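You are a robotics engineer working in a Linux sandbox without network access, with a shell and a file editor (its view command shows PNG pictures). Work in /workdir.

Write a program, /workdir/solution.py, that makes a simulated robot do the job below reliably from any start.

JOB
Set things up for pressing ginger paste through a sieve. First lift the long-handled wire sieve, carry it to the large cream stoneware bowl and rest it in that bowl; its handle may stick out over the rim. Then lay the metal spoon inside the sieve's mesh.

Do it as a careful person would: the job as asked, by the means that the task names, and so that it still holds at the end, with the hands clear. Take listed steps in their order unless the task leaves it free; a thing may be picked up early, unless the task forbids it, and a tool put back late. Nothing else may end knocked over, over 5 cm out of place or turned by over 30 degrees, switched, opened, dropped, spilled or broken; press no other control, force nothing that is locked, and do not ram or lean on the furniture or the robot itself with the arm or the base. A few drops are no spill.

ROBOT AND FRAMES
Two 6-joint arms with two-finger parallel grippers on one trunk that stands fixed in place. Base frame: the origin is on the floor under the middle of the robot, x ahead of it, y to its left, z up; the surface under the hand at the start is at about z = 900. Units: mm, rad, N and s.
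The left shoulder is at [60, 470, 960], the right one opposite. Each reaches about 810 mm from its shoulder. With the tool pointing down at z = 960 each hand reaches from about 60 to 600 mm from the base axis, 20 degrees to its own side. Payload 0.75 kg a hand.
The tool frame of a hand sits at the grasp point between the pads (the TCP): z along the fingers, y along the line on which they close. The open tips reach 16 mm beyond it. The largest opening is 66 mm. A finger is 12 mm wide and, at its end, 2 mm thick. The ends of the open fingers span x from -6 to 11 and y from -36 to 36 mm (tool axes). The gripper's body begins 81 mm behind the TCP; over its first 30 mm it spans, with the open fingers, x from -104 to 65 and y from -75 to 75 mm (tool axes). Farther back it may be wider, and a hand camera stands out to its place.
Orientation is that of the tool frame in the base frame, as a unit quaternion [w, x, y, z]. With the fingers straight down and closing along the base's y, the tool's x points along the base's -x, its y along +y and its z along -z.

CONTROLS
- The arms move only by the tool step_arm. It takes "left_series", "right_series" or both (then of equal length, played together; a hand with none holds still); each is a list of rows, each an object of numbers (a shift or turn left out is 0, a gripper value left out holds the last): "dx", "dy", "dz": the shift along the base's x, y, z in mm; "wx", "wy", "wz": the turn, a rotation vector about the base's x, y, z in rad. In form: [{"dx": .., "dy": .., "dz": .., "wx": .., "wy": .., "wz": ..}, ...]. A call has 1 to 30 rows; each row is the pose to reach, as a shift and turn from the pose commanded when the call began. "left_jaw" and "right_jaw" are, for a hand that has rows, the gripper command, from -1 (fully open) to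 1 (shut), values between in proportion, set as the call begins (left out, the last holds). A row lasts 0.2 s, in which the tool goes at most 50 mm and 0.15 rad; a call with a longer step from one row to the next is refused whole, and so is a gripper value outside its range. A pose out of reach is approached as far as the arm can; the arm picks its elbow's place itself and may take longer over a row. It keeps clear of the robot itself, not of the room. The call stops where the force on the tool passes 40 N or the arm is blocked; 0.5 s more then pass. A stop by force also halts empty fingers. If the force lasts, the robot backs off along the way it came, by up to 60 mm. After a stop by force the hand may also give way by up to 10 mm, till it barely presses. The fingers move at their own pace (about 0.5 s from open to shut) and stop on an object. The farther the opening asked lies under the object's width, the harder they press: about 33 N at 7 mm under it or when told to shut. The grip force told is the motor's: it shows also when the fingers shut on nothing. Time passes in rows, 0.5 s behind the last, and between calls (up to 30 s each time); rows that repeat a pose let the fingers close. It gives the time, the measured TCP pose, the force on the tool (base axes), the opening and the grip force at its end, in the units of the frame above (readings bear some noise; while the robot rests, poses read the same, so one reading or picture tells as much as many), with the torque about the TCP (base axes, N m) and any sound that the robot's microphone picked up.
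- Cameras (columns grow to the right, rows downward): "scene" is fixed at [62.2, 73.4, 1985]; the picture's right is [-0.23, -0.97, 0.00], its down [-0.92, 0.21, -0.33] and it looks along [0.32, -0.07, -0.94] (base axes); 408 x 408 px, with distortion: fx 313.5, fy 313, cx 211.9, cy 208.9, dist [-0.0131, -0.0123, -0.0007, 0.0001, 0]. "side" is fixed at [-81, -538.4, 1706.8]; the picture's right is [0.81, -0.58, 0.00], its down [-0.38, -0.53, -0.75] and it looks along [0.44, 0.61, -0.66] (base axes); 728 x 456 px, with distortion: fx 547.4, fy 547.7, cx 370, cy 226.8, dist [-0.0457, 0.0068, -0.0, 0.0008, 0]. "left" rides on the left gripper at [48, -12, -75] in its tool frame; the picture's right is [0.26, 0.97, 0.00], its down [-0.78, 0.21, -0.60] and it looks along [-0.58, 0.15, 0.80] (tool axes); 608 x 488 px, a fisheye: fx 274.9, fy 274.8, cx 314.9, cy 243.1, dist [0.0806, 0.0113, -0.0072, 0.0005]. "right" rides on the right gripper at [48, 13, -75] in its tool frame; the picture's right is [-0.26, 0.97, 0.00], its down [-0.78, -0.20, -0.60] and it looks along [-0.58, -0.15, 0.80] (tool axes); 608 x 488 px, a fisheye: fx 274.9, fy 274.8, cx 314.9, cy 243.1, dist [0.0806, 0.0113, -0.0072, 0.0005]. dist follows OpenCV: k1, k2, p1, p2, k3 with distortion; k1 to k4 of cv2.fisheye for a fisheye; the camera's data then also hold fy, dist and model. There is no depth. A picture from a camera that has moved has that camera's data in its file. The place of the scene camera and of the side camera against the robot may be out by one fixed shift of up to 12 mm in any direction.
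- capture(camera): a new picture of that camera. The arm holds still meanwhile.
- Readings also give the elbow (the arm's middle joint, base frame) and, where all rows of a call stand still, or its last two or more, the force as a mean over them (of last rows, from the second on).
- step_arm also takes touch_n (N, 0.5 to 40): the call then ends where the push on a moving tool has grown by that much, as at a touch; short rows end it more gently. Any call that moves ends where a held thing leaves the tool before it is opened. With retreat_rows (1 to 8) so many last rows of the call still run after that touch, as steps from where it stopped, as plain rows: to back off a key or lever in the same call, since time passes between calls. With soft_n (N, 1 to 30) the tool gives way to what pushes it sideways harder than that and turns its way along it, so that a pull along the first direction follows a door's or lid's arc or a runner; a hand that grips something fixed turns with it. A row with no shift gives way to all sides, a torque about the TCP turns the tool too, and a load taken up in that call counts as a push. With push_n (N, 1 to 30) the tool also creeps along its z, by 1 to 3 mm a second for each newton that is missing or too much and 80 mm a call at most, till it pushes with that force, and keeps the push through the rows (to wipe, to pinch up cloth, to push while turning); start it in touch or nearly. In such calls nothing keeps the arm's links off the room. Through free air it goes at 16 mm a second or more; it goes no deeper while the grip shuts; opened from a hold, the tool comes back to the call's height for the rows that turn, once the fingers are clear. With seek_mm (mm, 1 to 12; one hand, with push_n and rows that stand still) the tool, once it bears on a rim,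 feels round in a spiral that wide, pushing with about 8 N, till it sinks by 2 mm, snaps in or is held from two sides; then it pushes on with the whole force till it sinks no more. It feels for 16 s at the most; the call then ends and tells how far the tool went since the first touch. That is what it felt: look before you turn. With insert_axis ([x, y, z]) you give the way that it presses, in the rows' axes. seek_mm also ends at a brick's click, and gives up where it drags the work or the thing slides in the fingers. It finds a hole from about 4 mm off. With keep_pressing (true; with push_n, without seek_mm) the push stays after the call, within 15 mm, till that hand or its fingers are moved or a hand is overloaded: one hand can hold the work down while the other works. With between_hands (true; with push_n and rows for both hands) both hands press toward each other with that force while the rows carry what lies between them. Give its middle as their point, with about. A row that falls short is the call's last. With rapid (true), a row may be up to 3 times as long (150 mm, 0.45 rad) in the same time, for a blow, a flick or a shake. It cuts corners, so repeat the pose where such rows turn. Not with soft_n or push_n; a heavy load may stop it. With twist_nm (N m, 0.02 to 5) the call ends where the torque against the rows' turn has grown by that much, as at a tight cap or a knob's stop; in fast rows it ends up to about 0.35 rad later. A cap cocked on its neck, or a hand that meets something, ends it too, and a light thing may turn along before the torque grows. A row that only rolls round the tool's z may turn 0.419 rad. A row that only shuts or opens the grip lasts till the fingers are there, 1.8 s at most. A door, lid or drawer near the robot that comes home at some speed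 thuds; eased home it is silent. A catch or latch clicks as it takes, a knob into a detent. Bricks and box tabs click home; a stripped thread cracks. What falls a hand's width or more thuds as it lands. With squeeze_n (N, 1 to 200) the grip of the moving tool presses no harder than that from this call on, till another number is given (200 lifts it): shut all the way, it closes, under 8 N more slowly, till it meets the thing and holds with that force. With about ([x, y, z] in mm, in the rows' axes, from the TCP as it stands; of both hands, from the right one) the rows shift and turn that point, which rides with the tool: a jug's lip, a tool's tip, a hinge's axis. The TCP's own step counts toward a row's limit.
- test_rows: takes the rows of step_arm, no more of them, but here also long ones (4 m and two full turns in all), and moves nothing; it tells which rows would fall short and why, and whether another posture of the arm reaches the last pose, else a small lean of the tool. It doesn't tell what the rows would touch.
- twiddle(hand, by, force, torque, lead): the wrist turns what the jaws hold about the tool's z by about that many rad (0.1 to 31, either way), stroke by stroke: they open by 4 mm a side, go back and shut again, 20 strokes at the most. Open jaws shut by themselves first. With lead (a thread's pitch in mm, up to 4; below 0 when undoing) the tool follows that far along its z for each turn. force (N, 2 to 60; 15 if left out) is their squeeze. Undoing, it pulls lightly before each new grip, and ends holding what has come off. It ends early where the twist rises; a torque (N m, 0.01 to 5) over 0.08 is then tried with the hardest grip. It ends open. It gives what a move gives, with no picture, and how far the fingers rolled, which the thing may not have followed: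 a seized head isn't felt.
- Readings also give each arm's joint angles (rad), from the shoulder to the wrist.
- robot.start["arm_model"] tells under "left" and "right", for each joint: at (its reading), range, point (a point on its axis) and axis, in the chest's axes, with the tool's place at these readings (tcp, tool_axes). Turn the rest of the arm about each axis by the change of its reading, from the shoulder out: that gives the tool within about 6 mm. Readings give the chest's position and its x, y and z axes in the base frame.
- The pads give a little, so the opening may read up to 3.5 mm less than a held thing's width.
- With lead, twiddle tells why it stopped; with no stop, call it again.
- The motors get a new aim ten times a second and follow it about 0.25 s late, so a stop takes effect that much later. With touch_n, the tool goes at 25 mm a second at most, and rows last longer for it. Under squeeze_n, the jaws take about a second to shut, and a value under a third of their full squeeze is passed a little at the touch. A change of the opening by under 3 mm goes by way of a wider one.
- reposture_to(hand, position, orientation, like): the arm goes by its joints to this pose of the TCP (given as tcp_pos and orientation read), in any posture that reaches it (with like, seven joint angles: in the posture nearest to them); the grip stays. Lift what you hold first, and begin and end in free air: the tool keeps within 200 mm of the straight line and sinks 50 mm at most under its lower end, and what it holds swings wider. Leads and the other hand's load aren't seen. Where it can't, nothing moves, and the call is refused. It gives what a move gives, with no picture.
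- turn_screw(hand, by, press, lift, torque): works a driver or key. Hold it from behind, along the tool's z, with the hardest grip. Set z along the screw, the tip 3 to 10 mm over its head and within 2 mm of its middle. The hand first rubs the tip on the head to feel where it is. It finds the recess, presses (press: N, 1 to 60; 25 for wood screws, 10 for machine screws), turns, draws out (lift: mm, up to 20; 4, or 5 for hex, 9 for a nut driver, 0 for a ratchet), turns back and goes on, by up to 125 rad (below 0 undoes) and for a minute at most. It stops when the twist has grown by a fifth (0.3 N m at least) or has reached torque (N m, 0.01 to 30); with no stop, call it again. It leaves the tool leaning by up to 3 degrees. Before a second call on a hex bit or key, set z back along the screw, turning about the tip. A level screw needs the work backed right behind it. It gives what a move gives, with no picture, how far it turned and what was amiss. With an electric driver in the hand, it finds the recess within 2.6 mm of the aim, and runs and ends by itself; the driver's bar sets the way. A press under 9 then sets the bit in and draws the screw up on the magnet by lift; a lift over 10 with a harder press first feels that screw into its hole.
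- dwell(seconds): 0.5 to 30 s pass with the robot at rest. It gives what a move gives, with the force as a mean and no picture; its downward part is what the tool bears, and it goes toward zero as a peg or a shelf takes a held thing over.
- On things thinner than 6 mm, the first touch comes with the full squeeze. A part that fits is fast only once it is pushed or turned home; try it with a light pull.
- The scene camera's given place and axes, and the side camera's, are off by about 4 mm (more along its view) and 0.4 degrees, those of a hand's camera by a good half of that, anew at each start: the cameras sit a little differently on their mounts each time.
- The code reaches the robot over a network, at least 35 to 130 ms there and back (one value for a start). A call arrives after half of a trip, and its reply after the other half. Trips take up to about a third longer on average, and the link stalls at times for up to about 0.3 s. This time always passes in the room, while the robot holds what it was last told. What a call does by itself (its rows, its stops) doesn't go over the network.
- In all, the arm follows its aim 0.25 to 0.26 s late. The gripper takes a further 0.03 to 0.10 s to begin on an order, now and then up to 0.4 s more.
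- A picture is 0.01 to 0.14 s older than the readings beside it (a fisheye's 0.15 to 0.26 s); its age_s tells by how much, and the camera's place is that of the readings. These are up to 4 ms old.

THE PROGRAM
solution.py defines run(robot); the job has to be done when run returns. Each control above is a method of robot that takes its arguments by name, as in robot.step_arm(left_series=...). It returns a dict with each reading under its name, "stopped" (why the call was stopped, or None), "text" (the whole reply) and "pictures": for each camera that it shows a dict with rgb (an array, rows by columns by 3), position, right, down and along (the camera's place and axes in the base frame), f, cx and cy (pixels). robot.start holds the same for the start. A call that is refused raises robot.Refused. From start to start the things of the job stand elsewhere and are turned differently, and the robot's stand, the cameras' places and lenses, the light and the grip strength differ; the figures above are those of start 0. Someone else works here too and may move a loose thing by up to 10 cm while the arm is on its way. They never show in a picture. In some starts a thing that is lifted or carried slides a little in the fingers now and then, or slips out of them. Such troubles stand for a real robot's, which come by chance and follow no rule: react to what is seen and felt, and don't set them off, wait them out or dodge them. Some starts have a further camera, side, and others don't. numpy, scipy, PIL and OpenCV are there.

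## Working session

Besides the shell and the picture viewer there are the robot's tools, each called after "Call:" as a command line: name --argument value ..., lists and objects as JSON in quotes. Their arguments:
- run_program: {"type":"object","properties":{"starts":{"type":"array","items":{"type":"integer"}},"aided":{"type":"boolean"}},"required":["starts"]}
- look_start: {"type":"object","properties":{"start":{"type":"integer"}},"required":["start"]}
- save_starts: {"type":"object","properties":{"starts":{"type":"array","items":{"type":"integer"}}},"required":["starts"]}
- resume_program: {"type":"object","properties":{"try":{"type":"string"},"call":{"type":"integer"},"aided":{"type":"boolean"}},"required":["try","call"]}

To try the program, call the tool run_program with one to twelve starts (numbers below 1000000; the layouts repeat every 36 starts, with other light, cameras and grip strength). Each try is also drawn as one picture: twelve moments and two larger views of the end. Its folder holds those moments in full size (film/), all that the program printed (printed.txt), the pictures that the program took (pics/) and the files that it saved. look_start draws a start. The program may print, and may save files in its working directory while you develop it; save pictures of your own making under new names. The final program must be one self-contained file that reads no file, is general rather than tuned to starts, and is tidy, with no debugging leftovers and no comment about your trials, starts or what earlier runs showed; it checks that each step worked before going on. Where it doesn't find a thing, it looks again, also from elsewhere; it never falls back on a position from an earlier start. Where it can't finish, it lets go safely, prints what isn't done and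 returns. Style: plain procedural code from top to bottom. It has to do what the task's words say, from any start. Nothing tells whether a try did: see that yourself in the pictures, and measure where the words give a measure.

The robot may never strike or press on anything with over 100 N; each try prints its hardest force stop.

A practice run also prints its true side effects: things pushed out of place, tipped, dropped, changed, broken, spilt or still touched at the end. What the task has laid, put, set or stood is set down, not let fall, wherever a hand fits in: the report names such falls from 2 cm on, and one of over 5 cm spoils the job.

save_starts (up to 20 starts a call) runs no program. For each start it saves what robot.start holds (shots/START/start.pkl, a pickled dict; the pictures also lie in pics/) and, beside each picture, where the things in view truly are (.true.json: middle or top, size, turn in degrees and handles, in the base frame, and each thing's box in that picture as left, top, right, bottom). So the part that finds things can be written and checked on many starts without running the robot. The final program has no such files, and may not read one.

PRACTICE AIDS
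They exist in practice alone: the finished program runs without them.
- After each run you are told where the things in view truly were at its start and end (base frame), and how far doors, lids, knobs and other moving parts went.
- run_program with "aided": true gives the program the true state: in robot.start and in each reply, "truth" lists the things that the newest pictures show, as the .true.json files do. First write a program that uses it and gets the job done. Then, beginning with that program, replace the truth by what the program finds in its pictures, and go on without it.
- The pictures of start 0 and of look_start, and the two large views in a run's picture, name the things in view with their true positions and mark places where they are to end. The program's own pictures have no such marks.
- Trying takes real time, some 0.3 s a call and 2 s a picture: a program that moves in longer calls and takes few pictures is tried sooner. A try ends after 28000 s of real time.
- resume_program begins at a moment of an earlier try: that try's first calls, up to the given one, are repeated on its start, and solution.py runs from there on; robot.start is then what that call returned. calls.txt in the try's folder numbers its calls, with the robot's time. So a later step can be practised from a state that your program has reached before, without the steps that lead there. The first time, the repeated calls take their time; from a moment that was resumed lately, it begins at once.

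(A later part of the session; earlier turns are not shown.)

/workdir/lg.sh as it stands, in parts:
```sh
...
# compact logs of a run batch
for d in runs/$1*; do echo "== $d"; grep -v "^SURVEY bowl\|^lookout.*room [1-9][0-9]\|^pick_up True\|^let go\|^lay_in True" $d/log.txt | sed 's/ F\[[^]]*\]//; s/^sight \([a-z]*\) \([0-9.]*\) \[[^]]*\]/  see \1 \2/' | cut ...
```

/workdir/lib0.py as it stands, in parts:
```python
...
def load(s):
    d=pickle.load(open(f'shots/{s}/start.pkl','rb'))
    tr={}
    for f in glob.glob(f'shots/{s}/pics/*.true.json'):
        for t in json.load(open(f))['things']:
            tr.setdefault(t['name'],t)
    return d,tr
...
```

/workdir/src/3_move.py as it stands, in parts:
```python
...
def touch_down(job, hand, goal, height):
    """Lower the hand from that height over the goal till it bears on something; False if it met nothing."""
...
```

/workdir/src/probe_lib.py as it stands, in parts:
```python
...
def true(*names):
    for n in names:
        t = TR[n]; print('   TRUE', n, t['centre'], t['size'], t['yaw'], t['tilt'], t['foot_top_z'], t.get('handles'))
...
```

```bash
cd /workdir && for s in 6 7; do echo == $s; cut -c1-190 runs/024_start$s/log.txt | sed 's/ F\[[^]]*\]//'; done
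```

```text
== 6
SURVEY bowl 1.57 [7 -12 0 0] | sieve_in_bowl 0.49 [94 -98 94 22] | sieve 1.00 [3 -6 0 -0] | rea 2.3[584 -397] | jar 0.8[704 -312] | bot 0.9[742 -244] | pan 1.2[232 -173] | tub 1.1[478 -593] 
SURVEY spoon 0.52 [5 -5 -5 -0]
PLAN sieve cost 0.6 right [116 0 -5 180 19 0] via None
rest cost 0.5 [451 1 1000 -130 17 0] hand [379 -85 1029 50 28 -0]
lookout [411 -48 1129 50 30 0] room 38
sight bowl 0.54 [442 10 1021 0 -4 1] err [-8 -10 -4 0 -4 1] pic 17
marks bowl 0.74 [10 -4 0 0] | bowl 0.71 [6 -14 0 0]
lookout [388 -326 1083 90 24 0] room 38
sight sieve 0.38 [396 -213 982 -93 -11 -0] err [-4 5 3 -3 -5 -0] pic 21
sight sieve 0.18 [378 -301 987 -92 -13 -4] err [2 4 7 -2 -7 -4] pic 25
SURVEY bowl 1.59 [7 -12 0 0] | sieve_in_bowl 0.54 [89 7 91 22] | sieve 1.07 [8 -7 1 -0] | rea 2.3[587 -396] | jar 0.8[705 -313] | bot 0.8[742 -244] | pan 1.3[721 101] | tub 1.1[478 -591] | t
SURVEY spoon 0.52 [10 -4 -1 -0]
PLAN sieve cost 1.6 right [116 0 -5 180 7 0] via None
rest cost 0.5 [451 1 1000 -130 17 0] hand [379 -85 1029 50 28 -0]
lookout [410 -48 1129 50 30 0] room 38
sight bowl 0.54 [444 10 1022 0 -5 1] err [-6 -10 -3 0 -5 1] pic 40
marks bowl 0.75 [9 -3 0 0] | bowl 0.73 [5 -16 0 0]
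lookout [371 -391 1091 90 12 0] room 38
sight sieve 0.36 [371 -299 983 -93 -12 -6] err [-5 6 3 -3 -6 -6] pic 44
sight sieve 0.39 [382 -297 987 -93 -12 -4] err [7 8 8 -3 -6 -4] pic 47
sight sieve 0.36 [381 -295 986 -93 -13 -3] err [6 10 7 -3 -7 -3] pic 50
shut t104 r [375 -407 954 86 20 4] w20.0 g13
shut t110 r [374 -407 1031 86 20 3] w19.3 g20
pick_up True t111 r [376 -407 1064 86 20 3] w19.3 g22
rest cost 0.4 [446 1 997 -80 17 -0] hand [465 -109 1026 100 28 0]
follow False bowl 0.76 [10 -4 0 0] | bowl 0.66 [5 -16 0 0] held [111 3 -28 -167 31 -16] pic 64
touch True t127 r [467 -108 1049 100 29 -0] w17.6 g18 dz 23
lay_in True t127 r [467 -108 1049 100 29 -0] w17.6 g18
let go t133 r [474 -109 1086 101 29 -2] w40.1 g0
SURVEY bowl 1.55 [7 -14 0 0] | sieve_in_bowl 0.97 [5 -12 1 -1] | sieve 0.63 [174 -79 -74 -38] | rea 1.9[586 -397] | jar 0.8[703 -310] | bot 0.8[741 -242] | pan 1.2[720 93] | tub 1.0[478 -594
SURVEY spoon 0.54 [10 -3 -0 -0]
PLAN spoon cost 4.3 right [-12 0 16 -10 44 -14] via None
rest cost 1.3 [454 -43 982 77 -34 -18] hand [449 -43 1001 89 8 -15]
lookout [440 -59 1105 69 24 0] room 38
sight sieve 0.40 [443 -5 994 -80 15 -5] err [-10 -7 -4 1 -1 -5] pic 84
marks bowl 0.77 [10 -4 0 0] | bowl 0.72 [6 -16 0 0]
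lookout [607 -158 1010 55 30 -0] room 38
sight spoon 0.47 [639 -118 900 82 0 0] err [-8 0 0 -3 -0 0] pic 88
sight spoon 0.37 [651 -114 900 81 0 0] err [4 4 -0 -4 -0 0] pic 91
sight spoon 0.41 [650 -117 899 82 0 0] err [3 1 -1 -3 -0 0] pic 95
touch True t188 r [651 -129 924 72 45 -15] w39.4 g0 dz 9
shut t192 r [651 -127 920 73 45 -15] w1.6 g21
pick_up True t193 r [647 -130 921 71 43 -13] w1.6 g21
rest cost 1.3 [420 -28 979 34 -31 0] hand [418 -30 999 34 13 0]
follow False bowl 0.74 [3 -3 0 0] | bowl 0.63 [6 -15 0 0] held [-14 10 11 41 10 -95] pic 108
lay_in True t207 r [418 -30 998 34 13 -0] w1.6 g20
let go t213 r [423 -26 1049 34 18 2] w24.3 g0
SURVEY bowl 1.50 [7 -13 0 0] | sieve_in_bowl 0.99 [5 -10 0 -1] | sieve 0.63 [171 -85 -74 -37] | rea 2.2[581 -398] | jar 0.8[702 -316] | bot 0.9[742 -244] | pan 1.4[720 89] | tub 1.1[474 -592
END sieve [454 6 997 -81 16 0] spoon [415 -12 970 41 -44 44] bowl [453 18]
== 7
SURVEY bowl 1.16 [8 -5 0 0] | sieve_in_bowl 0.45 [57 -96 -47 22] | sieve 1.06 [10 -3 -2 -0] | rea 1.9[528 -346] | jar 0.6[652 -263] | bot 0.7[691 -196] | pan 1.1[663 138] | tub 1.1[414 -537]
SURVEY spoon 0.78 [8 -7 2 -0]
PLAN sieve cost 0.7 right [116 0 -5 180 22 0] via None
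rest cost 0.5 [364 101 1000 -120 17 0] hand [307 4 1029 60 28 -0]
lookout [327 38 1123 60 36 0] room 38
sight bowl 0.58 [363 118 1031 -0 -3 2] err [3 4 6 -0 -3 2] pic 16
marks bowl 0.76 [7 -5 0 0] | bowl 0.36 [116 -93 0 0]
lookout [351 -278 1077 88 30 0] room 38
sight sieve 0.39 [357 -153 983 -92 -12 -3] err [7 15 4 -2 -5 -3] pic 20
sight sieve 0.40 [362 -150 981 -93 -8 -1] err [12 18 2 -3 -2 -1] pic 23
shut t53 r [356 -266 959 87 29 1] w20.8 g12
shut t58 r [357 -263 1011 87 30 1] w20.2 g30
pick_up True t59 r [359 -264 1046 87 30 1] w20.2 g30
rest cost 0.3 [363 109 1006 -85 17 -0] hand [373 -3 1035 95 28 0]
follow False bowl 0.81 [7 -5 0 0] | bowl 0.41 [104 -79 0 0] held [98 -2 -11 -170 41 -14] pic 38
touch True t78 r [375 -0 1039 95 29 -0] w20.2 g30 dz 4
lay_in True t78 r [375 -0 1039 95 29 -0] w20.2 g30
let go t84 r [374 1 1104 96 29 -1] w42.9 g0
SURVEY bowl 1.23 [8 -5 0 0] | sieve_in_bowl 0.88 [1 -4 0 -1] | sieve 0.62 [-169 -140 -77 -38] | rea 1.6[524 -347] | jar 0.6[652 -262] | bot 0.6[691 -196] | pan 1.1[678 136] | tub 1.0[422 -54
SURVEY spoon 0.77 [7 -8 2 -0]
PLAN spoon cost 4.6 right [-12 0 16 170 32 -14] via None
rest cost 1.9 [377 128 963 -102 -13 0] hand [379 136 981 78 45 -0]
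lookout [354 38 1098 78 30 -0] room 38
sight sieve 0.44 [364 103 999 -85 14 -2] err [-0 6 3 -1 -2 -2] pic 60
marks bowl 0.76 [7 -5 0 0] | bowl 0.36 [8 -5 0 0]
lookout [575 -154 1008 77 36 -0] room 24
short [-2 0 -5 -0 -0 1] of [575 -154 1008 77 36 -0]
sight spoon 0.47 [593 -77 900 -73 0 0] err [8 13 0 2 -0 0] pic 65
sight spoon 0.37 [590 -76 898 -74 0 0] err [5 14 -2 1 -0 0] pic 68
touch True t136 r [589 -60 928 96 33 -16] w39.2 g0 dz 14
shut t140 r [588 -59 925 97 33 -16] w8.6 g31
pick_up True t142 r [585 -61 926 96 33 -15] w8.6 g31
rest cost 2.0 [383 136 967 -114 -14 0] hand [386 143 985 66 46 0]
follow False bowl 0.82 [7 -5 0 0] | bowl 0.39 [114 -91 0 0] held [-34 11 22 168 29 22] pic 81
lay_in True t155 r [388 142 989 67 47 -0] w8.4 g31
let go t160 r [388 144 1020 66 47 -0] w31.9 g0
SURVEY bowl 1.24 [8 -5 0 0] | sieve_in_bowl 0.85 [1 -2 0 -1] | sieve 0.62 [-169 -137 -79 -38] | rea 1.7[525 -346] | jar 0.6[652 -262] | bot 0.7[691 -196] | pan 1.1[671 137] | tub 1.1[422 -53
END sieve [365 96 996 -81 17 0] spoon [374 126 955 -104 -22 21] bowl [362 111]
```

View /workdir/runs/024_start6/film.png

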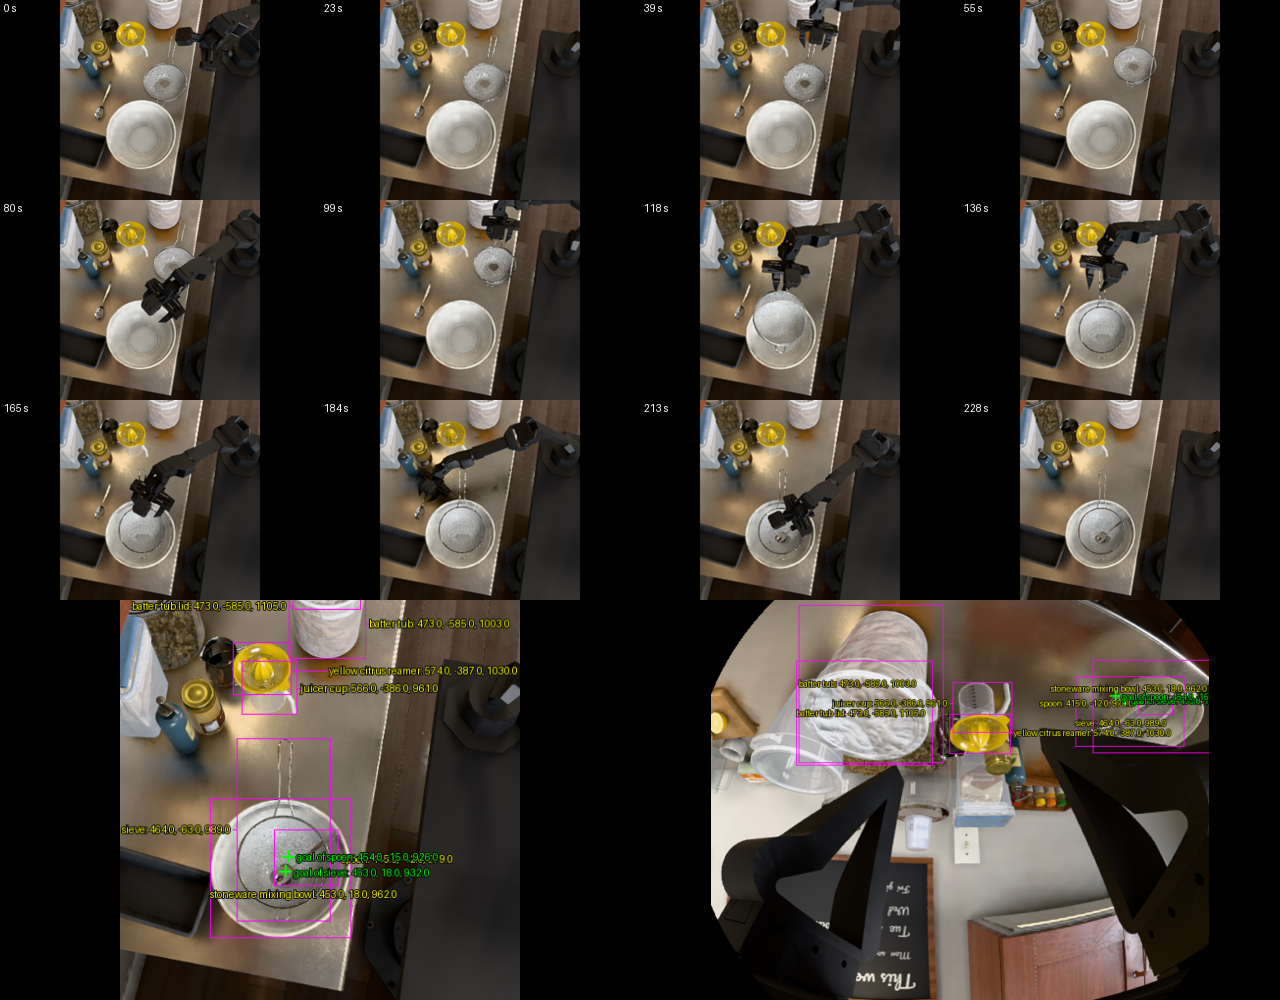

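```bash
cd /workdir && ls runs/024_start6/pics | tr '\n' ' '; sed -n '55,78p' runs/024_start6/calls.txt | cut -c1-230; python - <<'E'
import cv2,glob,numpy as np
def crop(f,x0,y0,x1,y1,s):
    im=cv2.imread(f)[y0:y1,x0:x1];return cv2.resize(im,None,fx=s,fy=s,interpolation=cv2.INTER_CUBIC)
fs=sorted(glob.glob('runs/024_start6/pics/*_side.png'));print(fs)
fs7=sorted(glob.glob('runs/024_start7/pics/*_side.png'));print(fs7)
a=[cv2.imread(fs[5]),cv2.imread(fs7[3])]
h=max(i.shape[0] for i in a)
cv2.imwrite('v/a.png',np.hstack([np.pad(i,((0,h-i.shape[0]),(0,0),(0,0))) for i in a]))
E
```

```text
000_left.json 000_left.png 000_right.json 000_right.png 000_scene.json 000_scene.png 000_side.json 000_side.png 006_scene.json 006_scene.png 007_side.json 007_side.png 008_right.json 008_right.png 009_left.json 009_left.png 018_scene.json 018_scene.png 019_side.json 019_side.png 020_right.json 020_right.png 025_right.json 025_right.png 030_right.json 030_right.png 034_scene.json 034_scene.png 035_side.json 035_side.png 036_right.json 036_right.png 037_left.json 037_left.png 046_scene.json 046_scene.png 047_side.json 047_side.png 048_right.json 048_right.png 053_right.json 053_right.png 057_right.json 057_right.png 060_right.json 060_right.png 077_scene.json 077_scene.png 078_side.json 078_side.png 090_scene.json 090_scene.png 091_side.json 091_side.png 092_right.json 092_right.png 093_left.json 093_left.png 100_scene.json 100_scene.png 101_side.json 101_side.png 102_right.json 102_right.png 106_right.json 106_right.png 110_right.json 110_right.png 114_right.json 114_right.png 128_scene.json 128_scene.png 129_side.json 129_side.png 141_right.json 141_right.png 145_scene.json 145_scene.png 146_side.json 146_side.png 147_right.json 147_right.png 148_left.json 148_left.png 55 106.9 s step_arm
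56 108.1 s step_arm
57 109.8 s step_arm
58 111.2 s step_arm
59 112.8 s step_arm
60 116.2 s step_arm
61 117.5 s step_arm
62 119.3 s step_arm
63 119.5 s capture
64 119.7 s capture
65 123.1 s step_arm
66 124.1 s step_arm
67 125.1 s step_arm
68 127.2 s step_arm
69 128.8 s step_arm
70 130.7 s step_arm
71 132.9 s step_arm
72 135.9 s step_arm
73 139.4 s step_arm
74 139.5 s capture
75 139.7 s capture
76 141.5 s capture
77 141.9 s capture
78 156.4 s step_arm
['runs/024_start6/pics/000_side.png', 'runs/024_start6/pics/007_side.png', 'runs/024_start6/pics/019_side.png', 'runs/024_start6/pics/035_side.png', 'runs/024_start6/pics/047_side.png', 'runs/024_start6/pics/078_side.png', 'runs/024_start6/pics/091_side.png', 'runs/024_start6/pics/101_side.png', 'runs/024_start6/pics/129_side.png', 'runs/024_start6/pics/146_side.png']
['runs/024_start7/pics/000_side.png', 'runs/024_start7/pics/007_side.png', 'runs/024_start7/pics/018_side.png', 'runs/024_start7/pics/047_side.png', 'runs/024_start7/pics/062_side.png', 'runs/024_start7/pics/073_side.png', 'runs/024_start7/pics/099_side.png', 'runs/024_start7/pics/116_side.png']
```

View /workdir/v/a.png

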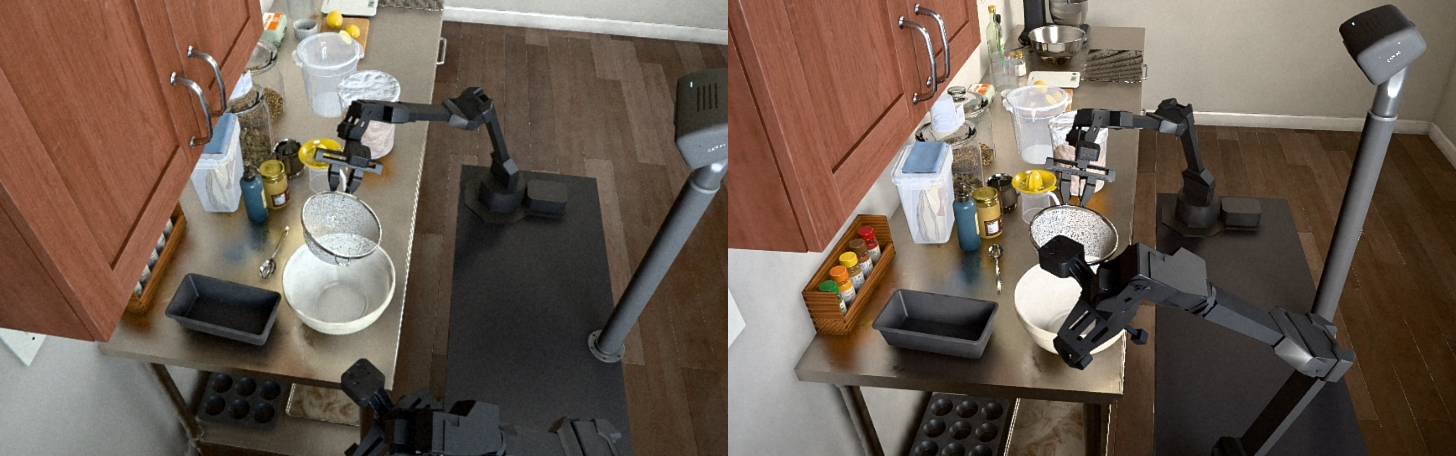

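```bash
cd /workdir
grep -h "sight sieve" runs/01[3-7]*/log.txt runs/024*/log.txt | python -c "
import sys,re,numpy as np
for l in sys.stdin:
    m=re.findall(r'\[([^]]*)\]',l)
    try: p,e=[np.array(x.split(),float) for x in m[:2]]
    except: continue
    if p[4]<5 and abs(e[:2]).max()<25: print('%.0f/%.0f/%.0f'%(e[2],e[4],e[2]+2.02*e[4]),end='  ')
"; echo; cut -c1-170 runs/024_start3/log.txt | sed 's/ F\[[^]]*\]//' | grep -v "^SURVEY bowl\|^lookout\|^marks"; python -c "
import json;print(json.load(open('shots/0/pics/000_scene.true.json')))" | cut -c1-700
```

```text
-5/-2/-9  -4/-2/-8  -5/-2/-9  -2/-1/-4  -5/-2/-9  -4/-2/-8  -4/-1/-6  -3/-2/-7  -11/-6/-23  -10/-6/-22  -18/1/-16  -12/0/-12  -15/2/-11  -10/1/-8  -21/0/-21  -12/0/-12  -4/-2/-8  -2/-1/-4  -5/-2/-9  -5/-3/-11  -0/-2/-4  -5/-3/-11  -1/-1/-3  -5/-2/-9  -4/-0/-4  -8/-8/-24  -7/-2/-11  -13/1/-11  -13/-0/-13  -2/1/0  -8/0/-8  -11/2/-7  -9/-0/-9  -9/1/-7  1/-2/-3  -3/-4/-11  -1/-3/-7  -6/-5/-16  -5/-4/-13  -2/-0/-2  -3/-1/-5  4/-4/-4  8/-6/-4  9/-7/-5  -2/-10/-22  8/-4/-0  1/-6/-11  -1/-0/-1  -7/-3/-13  -7/-2/-11  0/2/4  -5/3/1  -4/-0/-4  -8/-3/-14  -8/1/-6  4/-5/-6  3/-3/-3  -11/2/-7  -11/2/-7  -9/2/-5  -10/2/-6  1/-3/-5  5/-5/-5  3/-5/-7  7/-7/-7  3/-6/-9  8/-6/-4  7/-7/-7  4/-5/-6  2/-2/-2  
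SURVEY spoon 0.53 [-5 6 1 -0]
PLAN sieve cost 485165401.9 right [116 0 -5 180 13 0] via [449 52 980 -135 -6 0]
SURVEY spoon 0.54 [-5 6 0 -0]
PLAN sieve cost 3.1 right [116 0 -5 180 22 0] via [474 11 980 -175 -6 0]
sight sieve 0.44 [453 27 971 -90 -4 -1] err [3 -5 -9 -0 2 -1] pic 18
short [1 -0 -7 -1 -1 1] of [453 -112 1007 89 26 1]
sight sieve 0.50 [449 29 970 -89 -4 -1] err [-1 -3 -10 1 2 -1] pic 22
shut t60 r [449 -86 955 90 26 1] w22.2 g10
shut t66 r [452 -86 1019 90 26 1] w21.8 g32
pick_up True t68 r [452 -85 1060 91 26 -0] w21.8 g32
short [-1 -2 9 -1 1 1] of [366 -7 997 5 28 0]
let go t91 r [366 -6 1019 6 28 -1] w44.5 g0
SURVEY spoon 0.52 [-5 6 0 -0]
PLAN sieve cost 0.6 left [116 0 -5 180 22 0] via None
rest cost 0.5 [437 318 1000 160 17 0] hand [332 356 1029 -20 28 -0]
sight bowl 0.57 [457 322 1020 0 -1 1] err [7 13 -5 0 -1 1] pic 60
sight sieve 0.52 [490 13 981 -174 -10 -1] err [12 9 1 1 -3 -1] pic 63
sight sieve 0.50 [494 11 985 -174 -11 -2] err [17 6 5 1 -5 -2] pic 67
shut t139 l [383 -0 954 5 33 2] w20.2 g10
short [0 -2 -6 -0 -0 1] of [382 -1 1005 5 33 2]
shut t145 l [381 -2 1002 5 33 2] w19.5 g33
pick_up True t146 l [381 -2 1044 6 33 1] w19.5 g33
rest cost 0.7 [449 317 995 -150 17 0] hand [352 261 1024 30 28 -0]
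follow False bowl 0.77 [-10 14 0 0] | bowl 0.71 [-5 5 0 0] held [94 0 -1 177 49 1] pic 82
touch True t162 l [353 259 1040 30 28 -1] w22.8 g33 dz 15
lay_in True t162 l [353 259 1040 30 28 -1] w22.8 g33
let go t167 l [355 259 1101 30 28 0] w45.4 g0
SURVEY spoon 0.56 [-4 6 1 -0]
PLAN spoon cost 1.8 left [0 0 16 -10 44 0] via None
rest cost 0.4 [379 282 986 32 -44 0] hand [388 288 997 32 0 -0]
sight sieve 0.37 [428 314 995 -147 16 -4] err [1 8 -1 1 -1 -4] pic 104
sight spoon 0.53 [632 72 900 -0 0 0] err [2 2 -0 -0 -0 0] pic 108
sight spoon 0.45 [638 68 900 -1 0 0] err [8 -2 -0 -1 -0 0] pic 110
touch True t218 l [638 69 919 -11 45 -1] w40.2 g1 dz 4
shut t223 l [640 68 918 -10 46 -1] w1.0 g33
pick_up True t224 l [637 70 925 -11 44 -1] w1.0 g33
rest cost 0.4 [383 296 987 23 -45 0] hand [393 300 998 23 -1 0]
short [0 1 5 -0 1 -1] of [393 300 1073 23 -1 0]
follow False bowl 0.72 [-6 15 0 0] | bowl 0.72 [-4 6 0 0] held [-73 15 -9 55 6 -93] pic 126
STOP t239 l [395 297 1001 22 -0 -1] w0.0 g25 goal [393 300 998 23 -1 0] (left hand): the force on the tool passed its limit at 40
short [2 -3 3 -1 1 -1] of [393 300 998 23 -1 0]
lay_in False t239 l [395 297 1001 22 -0 -1] w0.0 g25
let go t244 l [398 294 1070 22 -0 -1] w22.0 g0
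SURVEY spoon 0.28 [88 41 -19 48]
PLAN spoon cost 4.9 left [20 0 16 180 24 -14] via None
rest cost 2.3 [451 317 977 178 1 0] hand [431 318 994 -2 23 0]
sight sieve 0.41 [454 326 997 -153 15 -3] err [3 10 1 -1 0 -3] pic 147
sight spoon 0.17 [183 404 900 41 0 0] err [125 97 -73 16 48 -50] pic 153
SURVEY spoon 0.27 [87 41 -18 48]
PLAN spoon cost 5.1 left [20 0 16 190 0 -28] via None
rest cost 0.7 [450 292 975 123 -19 0] hand [437 312 983 -57 19 0]
sight sieve 0.52 [448 323 987 -151 14 -5] err [-2 7 -8 1 -1 -5] pic 167
sight spoon 0.13 [165 406 898 49 0 0] err [107 99 -75 24 48 -50] pic 171
SURVEY spoon 0.26 [80 41 -19 48]
PLAN spoon cost 5.6 left [10 0 16 180 16 -28] via None
rest cost 1.5 [448 308 979 139 -6 0] hand [439 316 994 -41 22 0]
sight sieve 0.53 [450 321 986 -151 13 -5] err [0 5 -10 1 -2 -5] pic 185
sight spoon 0.16 [176 401 899 40 0 0] err [118 94 -74 15 48 -50] pic 190
SURVEY spoon 0.26 [81 40 -19 48]
PLAN spoon cost 5.2 left [10 0 16 190 8 -28] via None
rest cost 0.9 [427 291 981 72 -31 0] hand [432 307 989 -108 39 0]
sight sieve 0.33 [445 319 989 -167 16 -4] err [-5 4 -7 -15 1 -4] pic 204
sight spoon 0.14 [166 404 900 42 0 0] err [108 97 -73 17 48 -50] pic 207
SURVEY spoon 0.28 [88 41 -19 48]
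PLAN spoon cost 4.7 left [20 0 16 180 24 -14] via None
rest cost 2.3 [451 316 977 178 1 0] hand [432 317 994 -2 23 0]
sight sieve 0.40 [454 326 996 -152 15 -3] err [4 10 1 0 -0 -3] pic 221
sight spoon 0.16 [183 404 899 41 0 0] err [125 97 -74 16 48 -50] pic 226
END sieve [450 316 996 -152 15 0] spoon [418 307 973 25 -48 50] bowl [453 311]
{'time_s': 0.0, 'things': [{'name': 'sieve', 'centre': [339.0, -202.0, 946.0], 'size': [347.0, 170.0, 93.0], 'yaw': -87.0, 'tilt': 0, 'foot_top_z': [900.0, 993.0], 'handles': [[344.0, -310.0, 961.0]], 'box': [225, 194, 320, 244]}, {'name': 'stoneware mixing bowl', 'centre': [357.0, 147.0, 962.0], 'size': [260.0, 256.0, 125.0], 'yaw': -174.0, 'tilt': 0, 'foot_top_z': [900.0, 1025.0], 'box': [129, 189, 210, 268]}, {'name': 'spoon', 'centre': [587.0, -62.0, 909.0], 'size': [189.0, 39.0, 18.0], 'yaw': 19.0, 'tilt': 0, 'foot_top_z': [900.0, 918.0], 'handles': [[562.0, -71.0, 908.0]], 'box': [203, 147, 231, 187]}, {'name': 'batter tub lid', 'centre': [423.0, -535.0, 1105.0], 'size': [180.0, 180.0,
```

```bash
cd /workdir && grep "^SURVEY bowl" runs/024_start3/log.txt | head -3 | cut -c1-260; grep "^SURVEY bowl" runs/024_start6/log.txt | head -2 | cut -c1-260; python - <<'E'
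import cv2,glob,numpy as np
fs=sorted(glob.glob('runs/024_start3/pics/*_side.png'));print([f[-12:-9] for f in fs])
fl=sorted(glob.glob('runs/024_start3/pics/*_left.png'));print([f[-12:-9] for f in fl])
E
sed -n '120,135p' runs/024_start3/calls.txt | tr '\n' ';'; cut -c1-170 runs/024_start2/log.txt | sed 's/ F\[[^]]*\]//' | grep -v "^SURVEY bowl\|^lookout\|^marks"
```

```text
SURVEY bowl 1.68 [-4 6 0 0] | sieve_in_bowl 0.47 [39 -88 71 22] | sieve 1.28 [-7 4 0 -0] | rea 1.7[623 -131] | jar 0.5[736 -53] | bot 0.6[779 11] | pan 1.2[269 83] | tub 0.6[515 -332] | tub 0.5[893 -44]
SURVEY bowl 1.68 [-4 6 0 0] | sieve_in_bowl 0.46 [40 -85 69 22] | sieve 1.28 [-6 4 0 -0] | rea 1.7[623 -131] | jar 0.5[735 -49] | bot 0.6[775 12] | pan 1.1[751 350] | tub 0.6[513 -333] | tub 0.5[893 -44]
SURVEY bowl 1.68 [-4 6 0 0] | sieve_in_bowl 0.47 [14 -58 154 22] | sieve 1.27 [-7 11 2 0] | rea 1.7[623 -131] | jar 0.5[735 -48] | bot 0.6[774 9] | pan 1.0[753 350] | tub 0.7[522 -326] | tub 0.6[893 -48]
SURVEY bowl 1.57 [7 -12 0 0] | sieve_in_bowl 0.49 [94 -98 94 22] | sieve 1.00 [3 -6 0 -0] | rea 2.3[584 -397] | jar 0.8[704 -312] | bot 0.9[742 -244] | pan 1.2[232 -173] | tub 1.1[478 -593] | tub 0.5[860 -323]
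SURVEY bowl 1.59 [7 -12 0 0] | sieve_in_bowl 0.54 [89 7 91 22] | sieve 1.07 [8 -7 1 -0] | rea 2.3[587 -396] | jar 0.8[705 -313] | bot 0.8[742 -244] | pan 1.3[721 101] | tub 1.1[478 -591] | tub 0.5[857 -323]
['000', '007', '011', '062', '073', '100', '114', '124', '149', '160', '171', '183', '193', '203', '213', '224', '234', '242', '252']
['000', '009', '013', '064', '074', '077', '082', '116', '125', '129', '131', '162', '172', '178', '185', '194', '198', '205', '214', '219', '226', '235', '238', '244', '253', '258']
120 226.2 s step_arm;121 229.8 s step_arm;122 231.3 s step_arm;123 232.3 s step_arm;124 233.2 s step_arm;125 233.3 s capture;126 233.3 s capture;127 236.4 s step_arm;128 237.8 s step_arm;129 238.9 s step_arm;130 240.4 s step_arm;131 242.2 s step_arm;132 244.1 s step_arm;133 246.9 s step_arm;134 249.6 s step_arm;135 249.7 s capture;SURVEY spoon 0.76 [3 -3 -4 -0]
PLAN sieve cost 0.6 right [116 0 -5 180 22 0] via None
rest cost 0.5 [441 107 1000 -125 17 0] hand [377 15 1029 55 28 -0]
short [-1 -1 -6 0 -1 -0] of [394 38 1115 55 42 -0]
sight bowl 0.62 [446 110 1016 -0 -1 -1] err [-4 -10 -9 -0 -1 -1] pic 17
sight sieve 0.46 [394 -127 969 -92 -5 -2] err [-6 -9 -11 -2 2 -2] pic 20
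sight sieve 0.52 [399 -120 969 -92 -4 -3] err [-1 -2 -11 -2 2 -3] pic 24
shut t54 r [396 -234 953 87 27 4] w21.8 g10
shut t59 r [396 -236 1019 86 26 4] w21.1 g32
pick_up True t60 r [397 -236 1054 87 26 4] w21.1 g32
rest cost 0.8 [440 103 991 -130 17 0] hand [368 17 1020 50 28 -0]
short [1 2 -7 -1 8 2] of [368 17 1155 50 28 -0]
follow False bowl 0.86 [-2 1 0 0] | bowl 0.52 [3 -6 0 0] held [114 3 -23 178 38 2] pic 39
touch True t78 r [369 19 1038 50 29 0] w20.3 g28 dz 18
lay_in True t78 r [369 19 1038 50 29 0] w20.3 g28
let go t84 r [366 18 1103 50 28 -0] w42.9 g0
SURVEY spoon 0.78 [1 -4 -2 -0]
PLAN spoon cost 7.0 right [10 0 16 0 24 0] via [409 -122 900 -77 0 0]
sight spoon 0.52 [561 -127 900 60 0 0] err [-8 -11 -0 -3 -0 0] pic 60
sight spoon 0.48 [563 -123 898 60 0 0] err [-6 -7 -2 -3 -0 0] pic 63
touch True t132 r [572 -112 914 61 25 -1] w40.2 g1 dz 0
shut t137 r [571 -109 914 60 26 -0] w3.5 g33
pick_up True t138 r [568 -112 930 61 24 0] w3.5 g34
touch True t159 r [403 -135 924 -77 23 1] w3.5 g33 dz 8
let go t164 r [402 -134 978 -77 25 -1] w26.1 g0
SURVEY spoon 0.92 [1 -4 4 2]
PLAN spoon cost 4.3 left [0 0 16 -10 40 0] via None
rest cost 0.6 [410 90 982 28 -34 0] hand [418 94 995 28 6 0]
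sight sieve 0.30 [433 101 997 -132 18 -0] err [-3 -10 -0 -3 1 -0] pic 97
sight spoon 0.41 [398 -149 901 -76 0 0] err [2 -27 1 0 2 -14] pic 102
sight spoon 0.28 [405 -151 898 -72 0 0] err [9 -29 -2 4 2 -14] pic 105
touch True t217 l [404 -151 927 -85 46 3] w40.2 g1 dz 13
shut t222 l [400 -153 926 -85 46 3] w4.7 g33
pick_up True t223 l [399 -150 927 -85 45 4] w4.7 g33
rest cost 0.5 [404 84 985 24 -37 0] hand [413 88 998 24 3 0]
route room 3 top 1093
follow False bowl 0.77 [1 -3 0 0] | bowl 0.73 [2 -8 0 0] held [10 5 -3 48 -4 -98] pic 117
lay_in True t242 l [411 87 997 24 3 0] w0.0 g31
let go t248 l [414 84 1043 24 4 -2] w21.8 g0
END sieve [453 108 996 -140 16 0] spoon [413 98 973 13 -51 49] bowl [450 119]
```

```bash
cd /workdir && python - <<'E'
import cv2,glob,numpy as np
def last(run,cam,k): return sorted(glob.glob(f'runs/{run}/pics/*_{cam}.png'))[k]
fs=[last('024_start2','left',-2),last('024_start6','right',-2),last('024_start7','right',-2),'runs/024_start3/pics/172_left.png']
print(fs)
ims=[cv2.imread(f)[0:400,70:550] for f in fs]
cv2.imwrite('v/a.png',np.vstack([np.hstack(ims[:2]),np.hstack(ims[2:])]))
E
```

```text
['runs/024_start2/pics/150_left.png', 'runs/024_start6/pics/141_right.png', 'runs/024_start7/pics/111_right.png', 'runs/024_start3/pics/172_left.png']
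```

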